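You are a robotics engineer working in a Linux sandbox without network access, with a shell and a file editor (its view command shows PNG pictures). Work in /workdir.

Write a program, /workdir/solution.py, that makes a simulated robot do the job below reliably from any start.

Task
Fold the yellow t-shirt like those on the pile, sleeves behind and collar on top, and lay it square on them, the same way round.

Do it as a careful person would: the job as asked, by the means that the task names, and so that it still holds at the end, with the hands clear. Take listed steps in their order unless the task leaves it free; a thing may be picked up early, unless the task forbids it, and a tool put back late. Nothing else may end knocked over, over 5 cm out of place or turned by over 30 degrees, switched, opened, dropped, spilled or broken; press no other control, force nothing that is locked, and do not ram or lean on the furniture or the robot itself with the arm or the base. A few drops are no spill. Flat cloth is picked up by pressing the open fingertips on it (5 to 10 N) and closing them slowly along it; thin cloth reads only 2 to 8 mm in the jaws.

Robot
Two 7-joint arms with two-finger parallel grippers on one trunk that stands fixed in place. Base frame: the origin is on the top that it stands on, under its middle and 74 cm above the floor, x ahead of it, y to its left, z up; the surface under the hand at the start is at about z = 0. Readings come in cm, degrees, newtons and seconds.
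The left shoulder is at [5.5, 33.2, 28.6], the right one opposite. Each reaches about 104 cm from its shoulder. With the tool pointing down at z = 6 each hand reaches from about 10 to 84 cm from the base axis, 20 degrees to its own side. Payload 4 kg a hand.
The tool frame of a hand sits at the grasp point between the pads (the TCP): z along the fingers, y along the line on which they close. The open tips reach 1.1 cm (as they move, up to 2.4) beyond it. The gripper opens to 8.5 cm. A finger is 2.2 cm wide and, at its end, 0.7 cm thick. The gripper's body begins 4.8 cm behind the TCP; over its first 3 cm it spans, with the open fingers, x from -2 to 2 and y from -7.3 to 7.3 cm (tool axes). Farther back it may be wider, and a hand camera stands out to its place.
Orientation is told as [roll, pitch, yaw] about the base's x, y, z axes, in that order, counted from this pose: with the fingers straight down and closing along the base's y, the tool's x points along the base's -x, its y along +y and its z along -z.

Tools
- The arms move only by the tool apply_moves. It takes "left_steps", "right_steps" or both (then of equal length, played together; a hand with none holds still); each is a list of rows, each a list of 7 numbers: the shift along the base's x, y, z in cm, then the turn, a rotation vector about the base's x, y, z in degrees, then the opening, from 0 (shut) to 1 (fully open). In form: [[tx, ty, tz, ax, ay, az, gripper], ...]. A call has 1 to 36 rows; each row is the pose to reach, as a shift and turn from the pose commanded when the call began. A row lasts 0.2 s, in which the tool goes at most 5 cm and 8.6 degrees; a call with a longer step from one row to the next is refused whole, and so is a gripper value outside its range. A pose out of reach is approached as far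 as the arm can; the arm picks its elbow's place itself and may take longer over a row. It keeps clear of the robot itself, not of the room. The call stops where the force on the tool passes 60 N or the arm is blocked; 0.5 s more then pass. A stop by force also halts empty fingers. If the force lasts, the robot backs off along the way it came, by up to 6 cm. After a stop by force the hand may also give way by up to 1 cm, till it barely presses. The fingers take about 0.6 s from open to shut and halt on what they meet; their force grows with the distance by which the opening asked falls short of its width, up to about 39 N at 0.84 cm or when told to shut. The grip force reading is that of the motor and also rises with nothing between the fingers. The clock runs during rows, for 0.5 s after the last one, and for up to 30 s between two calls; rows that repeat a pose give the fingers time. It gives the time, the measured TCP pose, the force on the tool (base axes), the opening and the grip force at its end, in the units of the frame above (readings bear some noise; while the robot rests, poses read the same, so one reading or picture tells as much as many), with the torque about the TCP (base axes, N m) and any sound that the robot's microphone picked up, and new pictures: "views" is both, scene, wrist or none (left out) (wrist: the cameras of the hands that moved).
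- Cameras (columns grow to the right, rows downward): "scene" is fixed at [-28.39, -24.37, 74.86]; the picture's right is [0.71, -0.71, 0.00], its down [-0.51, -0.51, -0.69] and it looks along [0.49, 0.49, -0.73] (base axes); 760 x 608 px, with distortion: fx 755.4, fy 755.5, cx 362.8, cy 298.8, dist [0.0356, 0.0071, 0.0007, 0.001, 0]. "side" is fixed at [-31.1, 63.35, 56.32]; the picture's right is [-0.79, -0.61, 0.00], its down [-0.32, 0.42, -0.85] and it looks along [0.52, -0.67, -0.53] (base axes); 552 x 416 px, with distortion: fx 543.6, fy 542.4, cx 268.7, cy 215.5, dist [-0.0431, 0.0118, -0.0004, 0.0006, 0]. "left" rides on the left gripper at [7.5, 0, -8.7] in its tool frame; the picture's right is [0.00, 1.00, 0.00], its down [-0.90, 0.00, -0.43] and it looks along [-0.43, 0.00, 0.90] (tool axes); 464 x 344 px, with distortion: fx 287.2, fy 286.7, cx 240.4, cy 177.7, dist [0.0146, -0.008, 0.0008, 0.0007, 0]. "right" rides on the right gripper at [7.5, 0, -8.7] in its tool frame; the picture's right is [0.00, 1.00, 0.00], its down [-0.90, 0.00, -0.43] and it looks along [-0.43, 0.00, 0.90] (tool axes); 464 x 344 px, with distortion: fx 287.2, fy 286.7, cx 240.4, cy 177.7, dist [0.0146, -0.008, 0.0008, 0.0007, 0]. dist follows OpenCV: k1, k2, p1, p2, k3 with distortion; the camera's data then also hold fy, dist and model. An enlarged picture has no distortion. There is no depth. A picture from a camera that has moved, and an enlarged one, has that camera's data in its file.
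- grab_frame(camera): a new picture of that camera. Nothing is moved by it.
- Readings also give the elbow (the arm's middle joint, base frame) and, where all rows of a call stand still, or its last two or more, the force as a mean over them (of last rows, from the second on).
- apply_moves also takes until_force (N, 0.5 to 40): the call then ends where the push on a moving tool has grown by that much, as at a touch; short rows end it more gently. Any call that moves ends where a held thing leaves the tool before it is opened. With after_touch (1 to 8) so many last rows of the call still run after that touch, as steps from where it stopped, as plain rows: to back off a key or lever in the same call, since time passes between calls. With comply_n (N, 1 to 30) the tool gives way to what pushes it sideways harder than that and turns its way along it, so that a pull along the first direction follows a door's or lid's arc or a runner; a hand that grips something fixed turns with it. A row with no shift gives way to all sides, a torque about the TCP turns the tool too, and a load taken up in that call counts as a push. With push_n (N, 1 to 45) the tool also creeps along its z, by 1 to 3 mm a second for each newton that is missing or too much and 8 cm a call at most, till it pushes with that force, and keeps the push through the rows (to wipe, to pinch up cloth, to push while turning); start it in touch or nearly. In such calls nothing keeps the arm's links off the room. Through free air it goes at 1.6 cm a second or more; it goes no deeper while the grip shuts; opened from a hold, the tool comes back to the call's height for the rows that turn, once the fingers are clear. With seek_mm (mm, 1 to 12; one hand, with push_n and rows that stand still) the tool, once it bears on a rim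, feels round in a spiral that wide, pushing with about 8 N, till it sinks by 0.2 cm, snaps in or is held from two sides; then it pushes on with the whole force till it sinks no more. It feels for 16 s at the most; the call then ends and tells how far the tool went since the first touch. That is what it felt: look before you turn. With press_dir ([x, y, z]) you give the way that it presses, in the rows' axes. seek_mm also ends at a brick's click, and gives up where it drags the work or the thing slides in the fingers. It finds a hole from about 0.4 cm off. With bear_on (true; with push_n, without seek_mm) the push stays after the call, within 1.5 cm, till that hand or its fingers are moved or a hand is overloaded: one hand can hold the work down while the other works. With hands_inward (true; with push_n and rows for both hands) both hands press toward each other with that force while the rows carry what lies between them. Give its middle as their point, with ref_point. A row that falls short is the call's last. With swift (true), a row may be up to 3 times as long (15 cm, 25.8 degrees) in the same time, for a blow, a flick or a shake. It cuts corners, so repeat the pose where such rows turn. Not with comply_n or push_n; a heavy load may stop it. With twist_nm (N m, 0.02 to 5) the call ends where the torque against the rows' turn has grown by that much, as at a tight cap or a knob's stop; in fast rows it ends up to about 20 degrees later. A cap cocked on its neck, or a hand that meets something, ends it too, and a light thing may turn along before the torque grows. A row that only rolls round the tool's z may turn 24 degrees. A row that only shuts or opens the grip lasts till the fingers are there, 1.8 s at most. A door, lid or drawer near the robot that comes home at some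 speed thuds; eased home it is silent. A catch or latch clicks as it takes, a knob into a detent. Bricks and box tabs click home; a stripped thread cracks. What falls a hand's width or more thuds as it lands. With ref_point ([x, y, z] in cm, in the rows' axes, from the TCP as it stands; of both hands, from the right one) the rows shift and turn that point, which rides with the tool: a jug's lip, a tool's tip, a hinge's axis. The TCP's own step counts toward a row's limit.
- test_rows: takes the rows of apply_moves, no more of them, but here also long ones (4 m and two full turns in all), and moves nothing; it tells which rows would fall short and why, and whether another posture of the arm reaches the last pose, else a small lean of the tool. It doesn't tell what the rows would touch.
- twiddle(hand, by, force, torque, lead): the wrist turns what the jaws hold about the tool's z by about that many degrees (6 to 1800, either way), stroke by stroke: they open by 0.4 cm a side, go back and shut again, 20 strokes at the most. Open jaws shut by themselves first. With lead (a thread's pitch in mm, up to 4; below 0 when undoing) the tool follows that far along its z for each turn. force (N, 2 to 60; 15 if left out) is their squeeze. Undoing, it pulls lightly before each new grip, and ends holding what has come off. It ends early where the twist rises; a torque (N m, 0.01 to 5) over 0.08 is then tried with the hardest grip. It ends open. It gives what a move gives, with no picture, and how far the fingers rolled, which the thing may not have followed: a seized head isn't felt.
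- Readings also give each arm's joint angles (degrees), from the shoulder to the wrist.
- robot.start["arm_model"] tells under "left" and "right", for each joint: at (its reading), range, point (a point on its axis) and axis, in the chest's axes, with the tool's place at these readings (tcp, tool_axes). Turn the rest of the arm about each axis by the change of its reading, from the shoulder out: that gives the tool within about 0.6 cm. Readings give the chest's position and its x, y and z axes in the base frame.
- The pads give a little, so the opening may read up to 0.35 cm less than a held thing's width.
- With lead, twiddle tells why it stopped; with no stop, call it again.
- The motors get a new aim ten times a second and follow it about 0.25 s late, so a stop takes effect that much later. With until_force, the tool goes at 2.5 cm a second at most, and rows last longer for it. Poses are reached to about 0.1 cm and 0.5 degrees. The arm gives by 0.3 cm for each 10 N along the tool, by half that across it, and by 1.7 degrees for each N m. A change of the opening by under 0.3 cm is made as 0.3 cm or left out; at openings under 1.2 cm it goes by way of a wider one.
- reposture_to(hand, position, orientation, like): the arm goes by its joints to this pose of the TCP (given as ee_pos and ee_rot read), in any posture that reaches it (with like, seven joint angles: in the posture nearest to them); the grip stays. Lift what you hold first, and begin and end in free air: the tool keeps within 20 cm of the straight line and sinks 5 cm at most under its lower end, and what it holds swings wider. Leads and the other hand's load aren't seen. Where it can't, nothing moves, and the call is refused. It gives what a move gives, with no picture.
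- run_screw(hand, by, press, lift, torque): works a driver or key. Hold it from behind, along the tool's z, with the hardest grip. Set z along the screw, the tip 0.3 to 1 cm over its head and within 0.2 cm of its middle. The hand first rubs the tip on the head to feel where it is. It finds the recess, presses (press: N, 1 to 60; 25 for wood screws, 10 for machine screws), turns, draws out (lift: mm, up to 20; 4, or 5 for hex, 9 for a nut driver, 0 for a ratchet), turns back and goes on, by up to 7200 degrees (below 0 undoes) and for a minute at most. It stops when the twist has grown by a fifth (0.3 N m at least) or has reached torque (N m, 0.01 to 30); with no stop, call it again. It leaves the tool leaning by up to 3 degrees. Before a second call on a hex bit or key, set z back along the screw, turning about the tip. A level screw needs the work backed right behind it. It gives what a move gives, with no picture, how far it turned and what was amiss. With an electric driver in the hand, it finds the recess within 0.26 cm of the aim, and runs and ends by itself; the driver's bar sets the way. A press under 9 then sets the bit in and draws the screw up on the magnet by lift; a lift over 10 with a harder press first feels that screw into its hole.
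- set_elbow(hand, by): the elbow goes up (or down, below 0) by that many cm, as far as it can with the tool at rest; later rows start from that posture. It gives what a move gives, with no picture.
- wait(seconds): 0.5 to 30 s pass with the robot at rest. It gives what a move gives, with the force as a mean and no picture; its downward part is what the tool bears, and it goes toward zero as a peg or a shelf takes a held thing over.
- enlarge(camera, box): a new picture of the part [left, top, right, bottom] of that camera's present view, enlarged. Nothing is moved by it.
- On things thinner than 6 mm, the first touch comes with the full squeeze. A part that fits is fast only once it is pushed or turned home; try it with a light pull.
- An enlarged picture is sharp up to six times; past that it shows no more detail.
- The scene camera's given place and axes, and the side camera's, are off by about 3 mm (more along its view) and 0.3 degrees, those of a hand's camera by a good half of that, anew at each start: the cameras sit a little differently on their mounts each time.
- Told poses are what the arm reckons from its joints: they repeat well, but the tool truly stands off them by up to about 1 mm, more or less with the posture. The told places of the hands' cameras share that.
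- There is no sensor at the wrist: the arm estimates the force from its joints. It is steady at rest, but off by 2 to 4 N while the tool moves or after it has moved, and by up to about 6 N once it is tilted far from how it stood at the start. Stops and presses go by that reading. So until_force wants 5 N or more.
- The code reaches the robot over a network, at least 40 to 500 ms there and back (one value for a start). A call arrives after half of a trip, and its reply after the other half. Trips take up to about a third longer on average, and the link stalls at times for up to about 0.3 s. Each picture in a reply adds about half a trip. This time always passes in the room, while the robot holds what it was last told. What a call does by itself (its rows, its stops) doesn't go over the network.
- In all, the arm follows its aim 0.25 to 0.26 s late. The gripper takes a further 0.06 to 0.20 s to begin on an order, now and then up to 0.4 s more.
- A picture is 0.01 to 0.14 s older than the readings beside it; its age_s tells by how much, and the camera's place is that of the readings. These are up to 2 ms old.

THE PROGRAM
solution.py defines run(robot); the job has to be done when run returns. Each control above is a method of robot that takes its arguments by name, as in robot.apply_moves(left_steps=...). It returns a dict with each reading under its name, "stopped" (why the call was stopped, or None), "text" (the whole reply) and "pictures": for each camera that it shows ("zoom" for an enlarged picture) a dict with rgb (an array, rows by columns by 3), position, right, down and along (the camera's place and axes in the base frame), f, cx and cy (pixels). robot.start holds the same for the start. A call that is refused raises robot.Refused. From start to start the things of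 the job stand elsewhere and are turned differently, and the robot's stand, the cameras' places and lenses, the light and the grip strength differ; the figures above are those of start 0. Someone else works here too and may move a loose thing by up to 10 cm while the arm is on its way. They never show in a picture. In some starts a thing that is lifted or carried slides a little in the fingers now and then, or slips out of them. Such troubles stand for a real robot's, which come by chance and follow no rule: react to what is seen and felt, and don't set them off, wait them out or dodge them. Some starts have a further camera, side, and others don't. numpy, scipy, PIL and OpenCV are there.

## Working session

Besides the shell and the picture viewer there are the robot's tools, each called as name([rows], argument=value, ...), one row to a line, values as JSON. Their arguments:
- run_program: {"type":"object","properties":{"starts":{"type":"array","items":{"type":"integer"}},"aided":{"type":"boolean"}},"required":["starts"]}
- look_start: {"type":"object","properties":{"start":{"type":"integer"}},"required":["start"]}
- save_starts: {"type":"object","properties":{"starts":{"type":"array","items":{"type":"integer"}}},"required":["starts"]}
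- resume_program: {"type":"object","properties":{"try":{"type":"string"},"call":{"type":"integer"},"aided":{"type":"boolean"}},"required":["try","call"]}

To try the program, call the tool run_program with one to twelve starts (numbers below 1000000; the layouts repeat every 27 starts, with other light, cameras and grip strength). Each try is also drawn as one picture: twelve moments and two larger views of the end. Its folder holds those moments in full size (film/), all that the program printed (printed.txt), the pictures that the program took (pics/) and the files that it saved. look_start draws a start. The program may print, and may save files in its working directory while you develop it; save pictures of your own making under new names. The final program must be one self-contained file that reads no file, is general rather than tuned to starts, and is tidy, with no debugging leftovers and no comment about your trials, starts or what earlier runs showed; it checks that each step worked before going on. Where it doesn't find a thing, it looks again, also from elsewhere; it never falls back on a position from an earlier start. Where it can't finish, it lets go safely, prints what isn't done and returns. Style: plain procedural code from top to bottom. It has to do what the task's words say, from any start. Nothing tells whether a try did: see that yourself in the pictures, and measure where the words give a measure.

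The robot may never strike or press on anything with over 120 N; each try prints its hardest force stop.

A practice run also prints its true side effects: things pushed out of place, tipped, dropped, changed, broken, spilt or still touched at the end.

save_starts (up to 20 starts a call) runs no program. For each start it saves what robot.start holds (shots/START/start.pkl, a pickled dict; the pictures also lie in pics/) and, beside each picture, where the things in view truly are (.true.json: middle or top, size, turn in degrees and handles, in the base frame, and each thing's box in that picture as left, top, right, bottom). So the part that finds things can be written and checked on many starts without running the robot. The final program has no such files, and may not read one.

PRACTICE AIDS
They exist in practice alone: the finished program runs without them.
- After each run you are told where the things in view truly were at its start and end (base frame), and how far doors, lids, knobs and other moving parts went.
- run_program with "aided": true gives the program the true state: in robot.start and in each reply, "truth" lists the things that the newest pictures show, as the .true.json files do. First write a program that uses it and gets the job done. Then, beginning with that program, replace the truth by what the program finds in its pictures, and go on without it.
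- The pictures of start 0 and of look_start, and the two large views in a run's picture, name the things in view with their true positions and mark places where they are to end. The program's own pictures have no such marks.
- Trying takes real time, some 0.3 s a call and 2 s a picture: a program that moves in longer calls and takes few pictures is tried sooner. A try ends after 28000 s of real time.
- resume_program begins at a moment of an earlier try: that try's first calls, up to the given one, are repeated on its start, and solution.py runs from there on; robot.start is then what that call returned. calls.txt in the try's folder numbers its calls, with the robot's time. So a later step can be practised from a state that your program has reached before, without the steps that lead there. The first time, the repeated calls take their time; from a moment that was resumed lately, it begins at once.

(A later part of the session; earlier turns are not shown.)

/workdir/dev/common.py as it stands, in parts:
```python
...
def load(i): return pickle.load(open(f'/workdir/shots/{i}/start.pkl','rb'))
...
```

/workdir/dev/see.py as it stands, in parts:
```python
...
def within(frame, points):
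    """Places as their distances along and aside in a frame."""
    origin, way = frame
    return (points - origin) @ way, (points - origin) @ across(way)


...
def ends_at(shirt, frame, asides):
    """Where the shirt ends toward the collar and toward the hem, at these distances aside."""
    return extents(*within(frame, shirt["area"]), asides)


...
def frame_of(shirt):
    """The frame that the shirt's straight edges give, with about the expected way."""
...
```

View /workdir/dev/v.png

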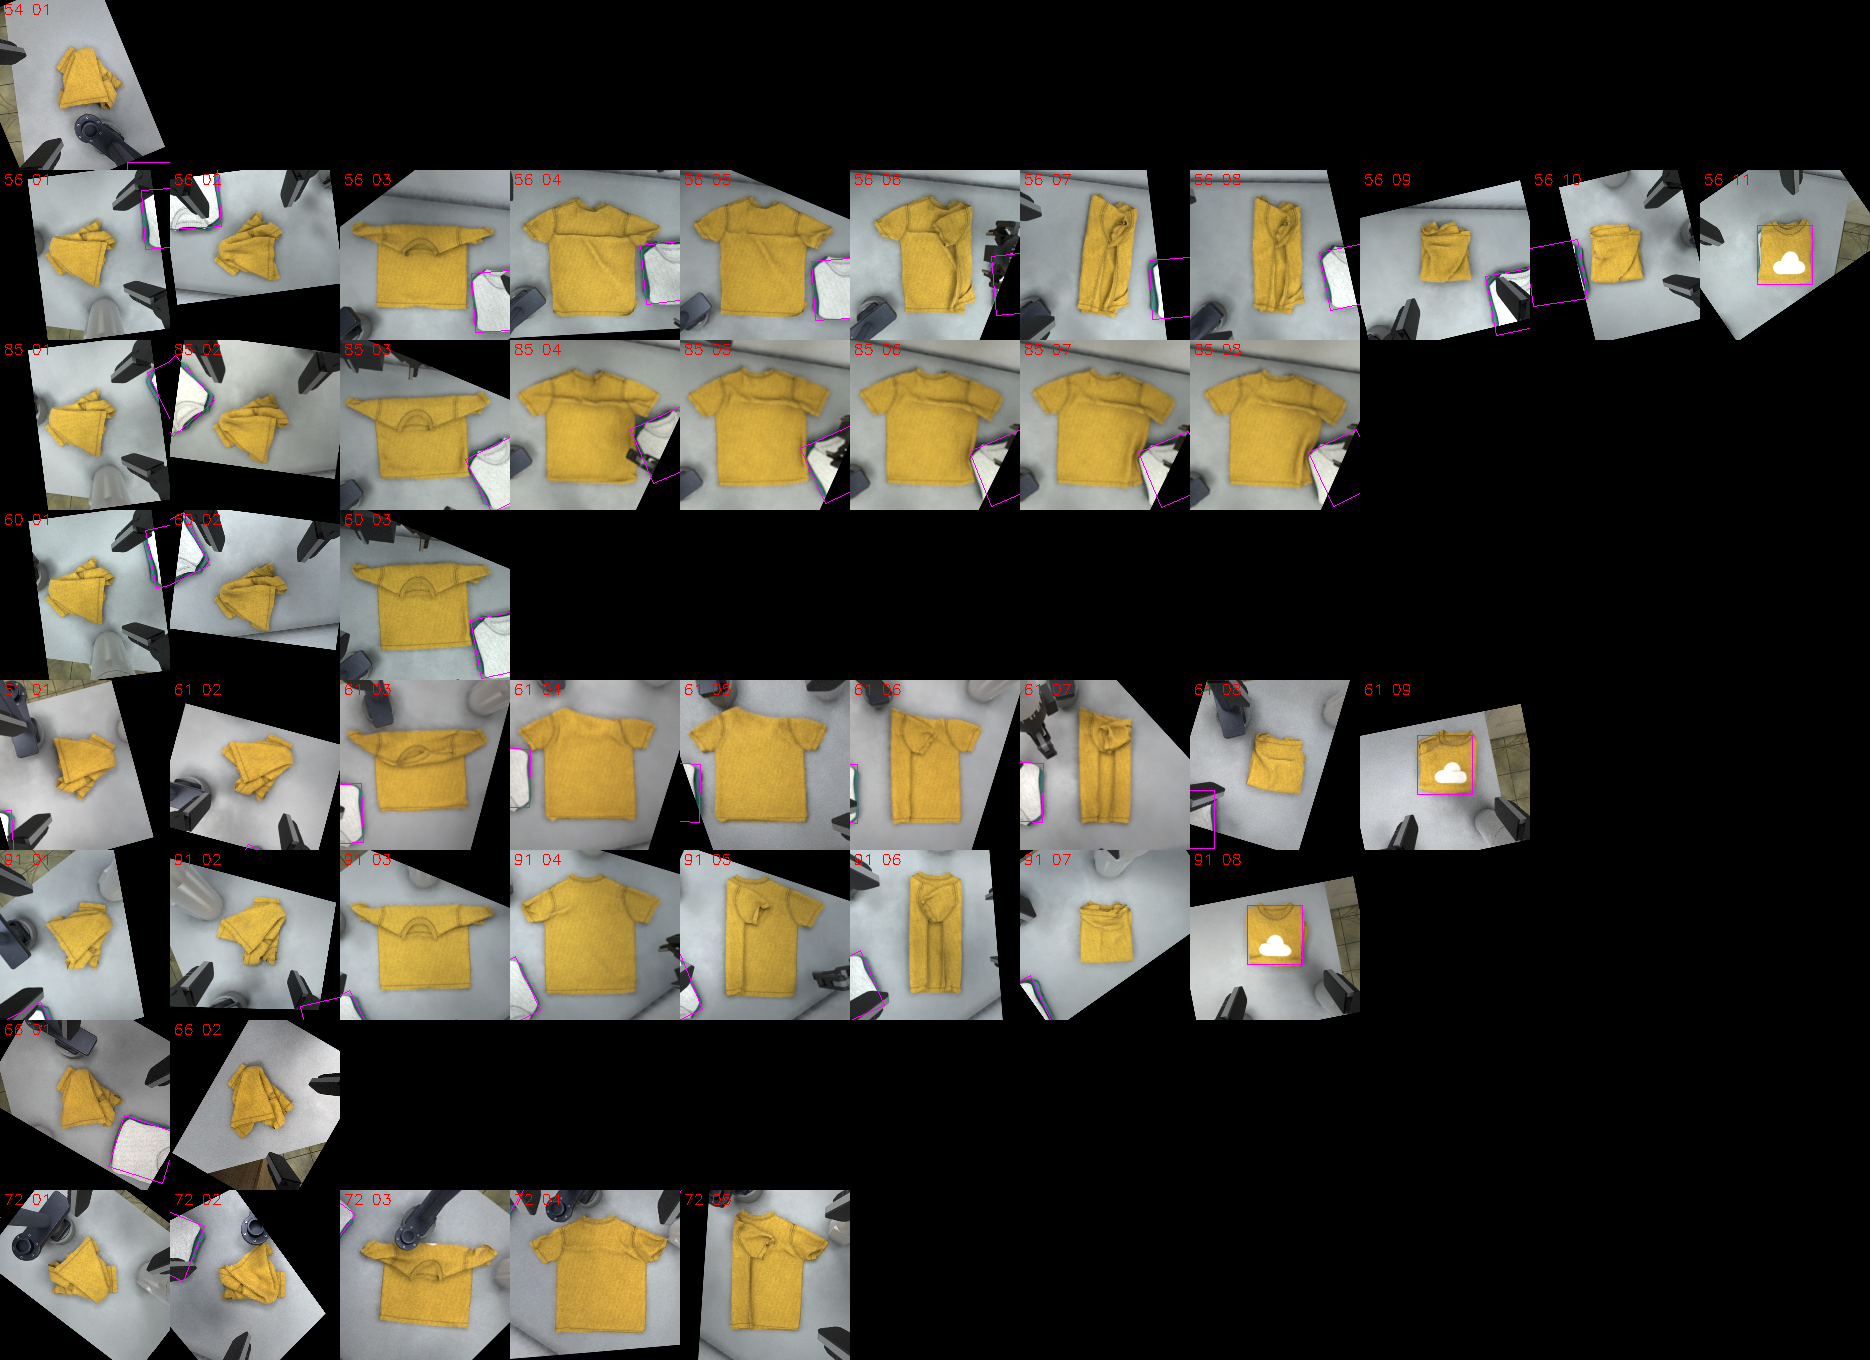

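```bash
cd /workdir; OMP_NUM_THREADS=1 python dev/states.py 014 -4,-3,-2,-1 44 330 1 56 61 91; grep -A45 '=== side' runs/014_start85/log.txt | grep -vE 'hop|  own' | head -24 | cut -c1-200; grep -E 'side edges|reached|neck \[.*\] \[' runs/014_start{91,61,56}/log.txt | grep -v own | cut -c15-190; grep -B12 'carried False' runs/014_start56/log.txt | grep -vE 'hop|  own' | cut -c1-170
```

```text
[1156s t=251.2] === side -1 [ 28.4 -21.3   2.1 -14.3] [8.8 8.2] 
[1156s t=251.2] plan 3.6 {'left': ([53.5, -3.8, 0.1], [0.1, 0.14, -0.98], 0), 'right': ([33.1, -21.9, 0.1], [-0.1, -0.14, -0.98], 0)} 
[1167s t=261.6] moved? 0.0 0.0 300.7200000000001 
[1175s t=263.7] move True 
     left [53.26, -4.07, 2.7] [-0.3, -10.0, 56.5] F [-0.6, 2.0, 4.6] open 3.16 [44, 57, 3, 69, 9, 56, 75]
     right [33.51, -21.51, 3.04] [-0.4, 9.4, 56.3] F [-3.4, 0.3, 17.8] open 3.84 [32, 34, 5, 127, 4, 27, -154]
[1220s t=269.4] move True 
     left [53.26, -4.16, 2.79] [-0.3, -9.9, 56.5] F [-0.8, 2.1, 4.3] open 0.15 [44, 57, 3, 69, 9, 56, 75]
     right [33.49, -21.48, 3.04] [-0.4, 9.5, 56.4] F [-2.9, 0.0, 15.7] open 3.72 [32, 34, 5, 127, 4, 27, -154]
[1232s t=270.5] move False STOP stopped in row 3 (right hand): the held thing left the tool; the commanded pose is now the measured one
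     left [51.85, -3.24, 8.03] [-0.2, -10.0, 56.5] F [-0.5, 1.4, 0.4] open 0.15 [45, 50, 4, 72, 8, 59, 76]
     right [32.81, -21.15, 7.06] [-0.1, 10.0, 56.5] F [0.0, -1.2, -1.8] open 0.0 [33, 28, 6, 125, 4, 35, -155]
[1241s t=272.9] move True 
     left [51.92, -3.23, 14.67] [-0.5, -10.0, 56.6] F [0.1, 0.3, 0.6] open 8.52 [45, 46, 3, 68, 8, 67, 78]
     right [32.76, -21.17, 13.69] [-0.2, 9.9, 56.4] F [-0.7, -0.3, -0.3] open 8.52 [34, 19, 6, 121, 4, 48, -154]
[1241s t=272.9] carried False 
[1249s t=281.0] look left 0.9 
[1250s t=281.0] shirt 1 [31.1  0.3] 1132 hidden 0 slant 0.2 
[1250s t=281.0] side edges [14.4 14.1 13.7 13.  12.6 14.1 14.6 14.9 15.2 15.4 20.  21.8 22.7 23.1
 22.2 18.9] 
[1250s t=281.0] neck [36.5 -0.1] [ 13.7 -14.1] 
[1250s t=281.0] === side -1 [ 27.1 -21.4   2.1 -13.5] [8.8 8.2] 
[1250s t=281.0] plan 4.2 {'left': ([53.5, -5.2, 0.1], [0.1, 0.14, -0.98], 0), 'right': ([32.9, -21.5, 0.1], [-0.1, -0.14, -0.98], 0)} 
[1262s t=290.6] moved? 0.0 0.0 299.88000000000005 
91/log.txt:[1080s t=192.0] neck [38.2  0.7] [ 14.4 -14.5] 
91/log.txt:[1160s t=215.1] side edges [8.8 8.9 8.9 8.9 8.9 8.9 8.8 8.8 8.7 8.7 8.7 8.6 8.6 8.6 8.5 8.5] 
91/log.txt:[1160s t=215.1] neck [38.2  0.6] [ 11.2 -11.3] 
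91/log.txt:[1160s t=215.1] reached [7.9 7.9 8.  8.  8.  8.1 8.  8.  8.  7.9 7.9 7.9 7.9 7.9 7.9 7.9] 
91/log.txt:[1269s t=245.3] side edges [9.1 9.3 9.4 9.4 9.4 9.5 9.4 9.4 9.5 9.5 9.5 9.5 9.5 9.6 9.6 9.6] 
61/log.txt:[1257s t=273.2] side edges [8.4 8.5 8.6 8.7 8.7 8.8 8.8 8.9 8.9 8.9 8.9 9.  8.9 8.9 8.8 8.8] 
61/log.txt:[1257s t=273.2] reached [7.2 7.3 7.4 7.5 7.6 7.7 7.7 7.8 7.8 7.8 7.8 7.8 7.8 7.7 7.7 7.6] 
61/log.txt:[1344s t=315.9] side edges [ 9.3  9.4  9.6  9.6  9.7  9.7  9.8  9.8  9.7  9.8  9.7  9.6  9.9  9.7
56/log.txt:[1171s t=262.3] neck [37.1 -0.5] [ 13.2 -13.6] 
56/log.txt:[1248s t=290.9] side edges [ 7.  10.   9.9  9.4  8.8  8.9  9.   9.   8.9  8.9  8.9  8.9  8.9  8.9
56/log.txt:[1248s t=290.9] neck [36.2  0. ] [ 10.8 -11.5] 
56/log.txt:[1248s t=290.9] reached [6.9 9.1 8.9 8.4 8.  8.3 8.4 8.4 8.4 8.4 8.5 8.6 8.5 8.7 9.  9. ] 
56/log.txt:[1339s t=327.6] side edges [8.3 8.1 7.8 7.7 7.6 7.4 7.1 6.9 6.8 6.6 6.3 6.  5.6 5.3 5.  4.7] 
[1369s t=355.5] move True 
     left [13.42, -7.82, 2.78] [0.1, 9.9, -44.1] F [-0.6, 1.5, 5.8] open 3.19 [71, 43, -7, 103, -1, 42, 148]
     right [21.77, -17.61, 2.68] [-0.5, -30.0, 136.2] F [1.0, -1.0, 5.0] open 3.16 [-6, 42, -20, 139, -33, 21, -22]
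[1420s t=361.4] move True 
     left [13.49, -7.9, 2.85] [0.3, 10.1, -43.9] F [-1.5, 0.3, 6.8] open 0.56 [71, 43, -7, 103, -1, 43, 148]
     right [21.82, -17.57, 2.73] [-0.3, -29.7, 136.1] F [3.1, 0.0, 5.7] open 0.0 [-5, 42, -20, 139, -33, 21, -23]
[1441s t=365.1] move True 
     left [13.35, -7.78, 12.5] [-0.2, 10.1, -44.0] F [-1.9, 1.1, -1.4] open 8.53 [70, 33, -8, 99, -2, 56, 148]
     right [21.74, -17.59, 12.42] [-0.1, -29.6, 135.7] F [-1.4, -1.2, -0.1] open 8.53 [-3, 21, -16, 136, -28, 44, -33]
[1441s t=365.1] carried False 
```

View /workdir/dev/v.png

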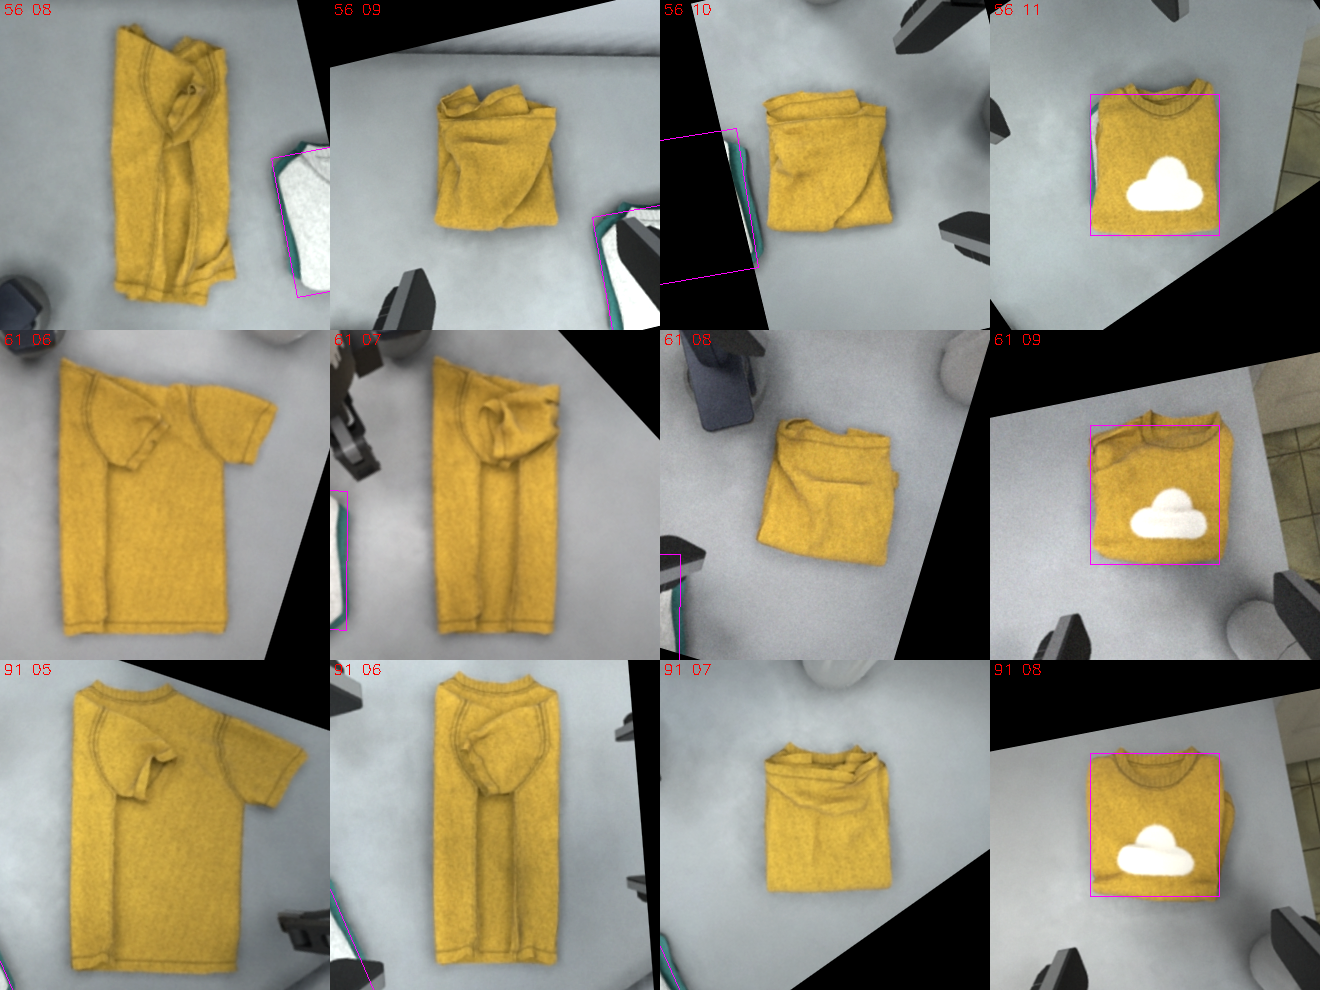

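```bash
cd /workdir; python - <<'E'
import glob,re,pickle,sys,numpy as np
sys.path.insert(0,'dev')
from see import *
import common
m=common.load(0)['arm_model']; print(m['left']['range'],m['right']['range'])
for d in sorted(glob.glob('runs/014_*')):
    H=[np.abs(np.array(re.search(r'hop \[(.*?)\]',l).group(1).split(),float)).max() for l in open(d+'/log.txt') if '] hop' in l]
    print(d[-8:],len(H),'hops; off:',[int(h) for h in H if h>10],'refused',open(d+'/log.txt').read().count('REFUSED'),'noway',open(d+'/log.txt').read().count('no way'),'short',open(d+'/log.txt').read().count('SHORT'))
for s,k in ((91,7),(61,8),(56,9),(91,3),(61,3),(56,3),(60,3),(72,3),(61,4),(91,4)):
    tag,sh,rm,Y,_=pickle.load(open(f'runs/014_start{s}/state{k:02d}.pkl','rb')); f=frame_of(sh); P=np.array(Y['own_corners']+[Y['neck']])
    print(s,k,np.c_[np.array(within(f,P[:,:2])).T,P[:,2]].round(1).tolist(),ends_at(sh,f,[-7,-5,0,5,7])[:,0].round(1))
E
grep -B40 'TROUBLE' runs/014_start54/log.txt | grep -vE 'hop|  own' | tail -12 | cut -c1-220
```

```text
[[-175.0, 175.0], [-126.0, 126.0], [-175.0, 175.0], [2.0, 145.0], [-175.0, 175.0], [-117.0, 117.0], [-175.0, 175.0]] [[-175.0, 175.0], [-126.0, 126.0], [-175.0, 175.0], [2.0, 145.0], [-175.0, 175.0], [-117.0, 117.0], [-175.0, 175.0]]
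start103 19 hops; off: [] refused 0 noway 0 short 0
start104 36 hops; off: [56, 130] refused 0 noway 0 short 1
_start54 49 hops; off: [22, 16, 24] refused 1 noway 1 short 3
_start56 82 hops; off: [] refused 0 noway 0 short 0
_start60 35 hops; off: [] refused 1 noway 0 short 0
_start61 68 hops; off: [11] refused 0 noway 0 short 0
_start66 35 hops; off: [48, 50, 39, 15] refused 6 noway 0 short 0
_start72 112 hops; off: [11, 28, 26, 89, 135, 52, 99, 18] refused 2 noway 0 short 2
_start82 24 hops; off: [68, 20] refused 0 noway 0 short 0
_start85 53 hops; off: [] refused 0 noway 0 short 0
_start90 28 hops; off: [15] refused 0 noway 0 short 0
_start91 56 hops; off: [] refused 0 noway 0 short 0
91 7 [[18.3, -4.2, 0.6], [18.4, 2.8, 0.6], [9.5, -4.4, 1.1], [10.2, 4.0, 1.6], [18.4, 0.1, 0.6]] [18.2 18.9 18.2 19.6 18.3]
61 8 [[18.0, -2.1, 0.2], [17.8, 3.9, 1.0], [8.8, -4.5, 1.2], [11.7, 0.9, 2.2], [13.9, 3.0, 0.2]] [17.  17.5 16.6 17.9 17.5]
56 9 [[17.6, -1.4, 1.0], [18.0, 5.9, 1.8], [11.5, -2.5, 2.2], [9.4, 5.0, 0.5], [15.1, 0.8, 0.5]] [16.2 17.  18.3 18.5 17.6]
91 3 [[-0.3, -14.7, 0.2], [0.0, 13.4, 0.2], [26.7, 21.7, 1.6], [22.0, -21.9, 1.6], [16.5, 1.3, 0.7]] [26.5 26.5 26.5 26.6 26.7]
61 3 [[0.4, -14.2, 0.2], [1.2, 12.0, 0.2], [24.9, 21.8, 1.5], [20.0, -20.8, 1.0], [16.6, 2.8, 1.9]] [25.4 25.4 25.4 25.5 25.6]
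56 3 [[0.3, -14.2, 0.2], [0.4, 15.0, 0.2], [23.9, 22.2, 0.8], [24.0, -21.5, 0.6], [17.8, 1.1, 0.6]] [26.2 26.1 26.2 26.3 26.3]
60 3 [[0.6, -14.7, 0.9], [0.6, 13.7, 0.6], [26.3, 21.9, 0.6], [22.6, -20.8, 0.4], [17.3, 1.7, 0.6]] [27.  26.9 27.  27.1 27.2]
72 3 [[0.2, -13.7, 0.2], [0.8, 15.1, 0.2], [21.2, 21.9, 1.3], [23.6, -19.4, 0.6], [14.6, 1.7, 0.6]] [26.1 26.  25.6 23.9 25.1]
61 4 [[-0.4, -14.5, 0.8], [0.7, 12.4, 0.5], [27.8, 21.6, 0.4], [30.0, -20.4, 0.7], [30.9, 2.6, 0.2]] [31.6 31.8 32.8 34.5 35.3]
91 4 [[0.5, -14.7, 0.6], [0.6, 13.4, 0.3], [29.3, 20.5, 0.7], [29.9, -22.2, 0.8], [37.3, 0.4, 0.2]] [36.7 37.7 37.1 38.4 37.3]
     right [-17.04, 8.51, 12.87] [-7.2, 9.8, -55.1] F [38.1, -17.0, 11.8] open 0.23 [76, 89, -115, 104, 87, 102, -55]
     left [-21.68, 18.72, 14.92] [7.0, 0.0, -91.9] F [-21.9, 12.9, -12.0] open 0.23 [149, 18, -8, 119, 7, 50, 110]
     SHORT ["right hand out of reach, approached as far as the arm can: row 1 (row 1: the arm would meet the robot's body; short by 3.2 cm and 0.0 degrees)"]
[936s t=196.1] move False STOP stopped in row 6 (left hand): the arm was blocked (hand on the other arm); the commanded pose is now the measured one
     right [-22.75, 13.93, 9.07] [0.3, 9.9, -59.8] F [1.6, 1.4, -0.7] open 0.23 [86, 88, -105, 92, 96, 100, -57]
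     left [-27.77, 25.69, 10.97] [8.6, 8.8, -92.4] F [0.6, -0.8, 0.7] open 0.23 [154, 30, -12, 111, 0, 50, 108]
     SHORT ["right hand out of reach, approached as far as the arm can: row 6 (row 6: the arm would meet the robot's body; short by 2.1 cm and 2.0 degrees)"]
[958s t=198.5] move True 
     right [-22.75, 13.85, 15.67] [1.6, 9.7, -58.8] F [2.6, -0.2, -0.6] open 8.52 [87, 77, -102, 88, 86, 98, -55]
     left [-27.8, 25.69, 17.66] [8.4, 8.5, -92.7] F [-0.3, -0.5, -1.2] open 8.52 [153, 23, -13, 106, 0, 62, 108]
[958s t=198.5] carried True 
[995s t=224.0] TROUBLE the arm was stopped on its way 
```

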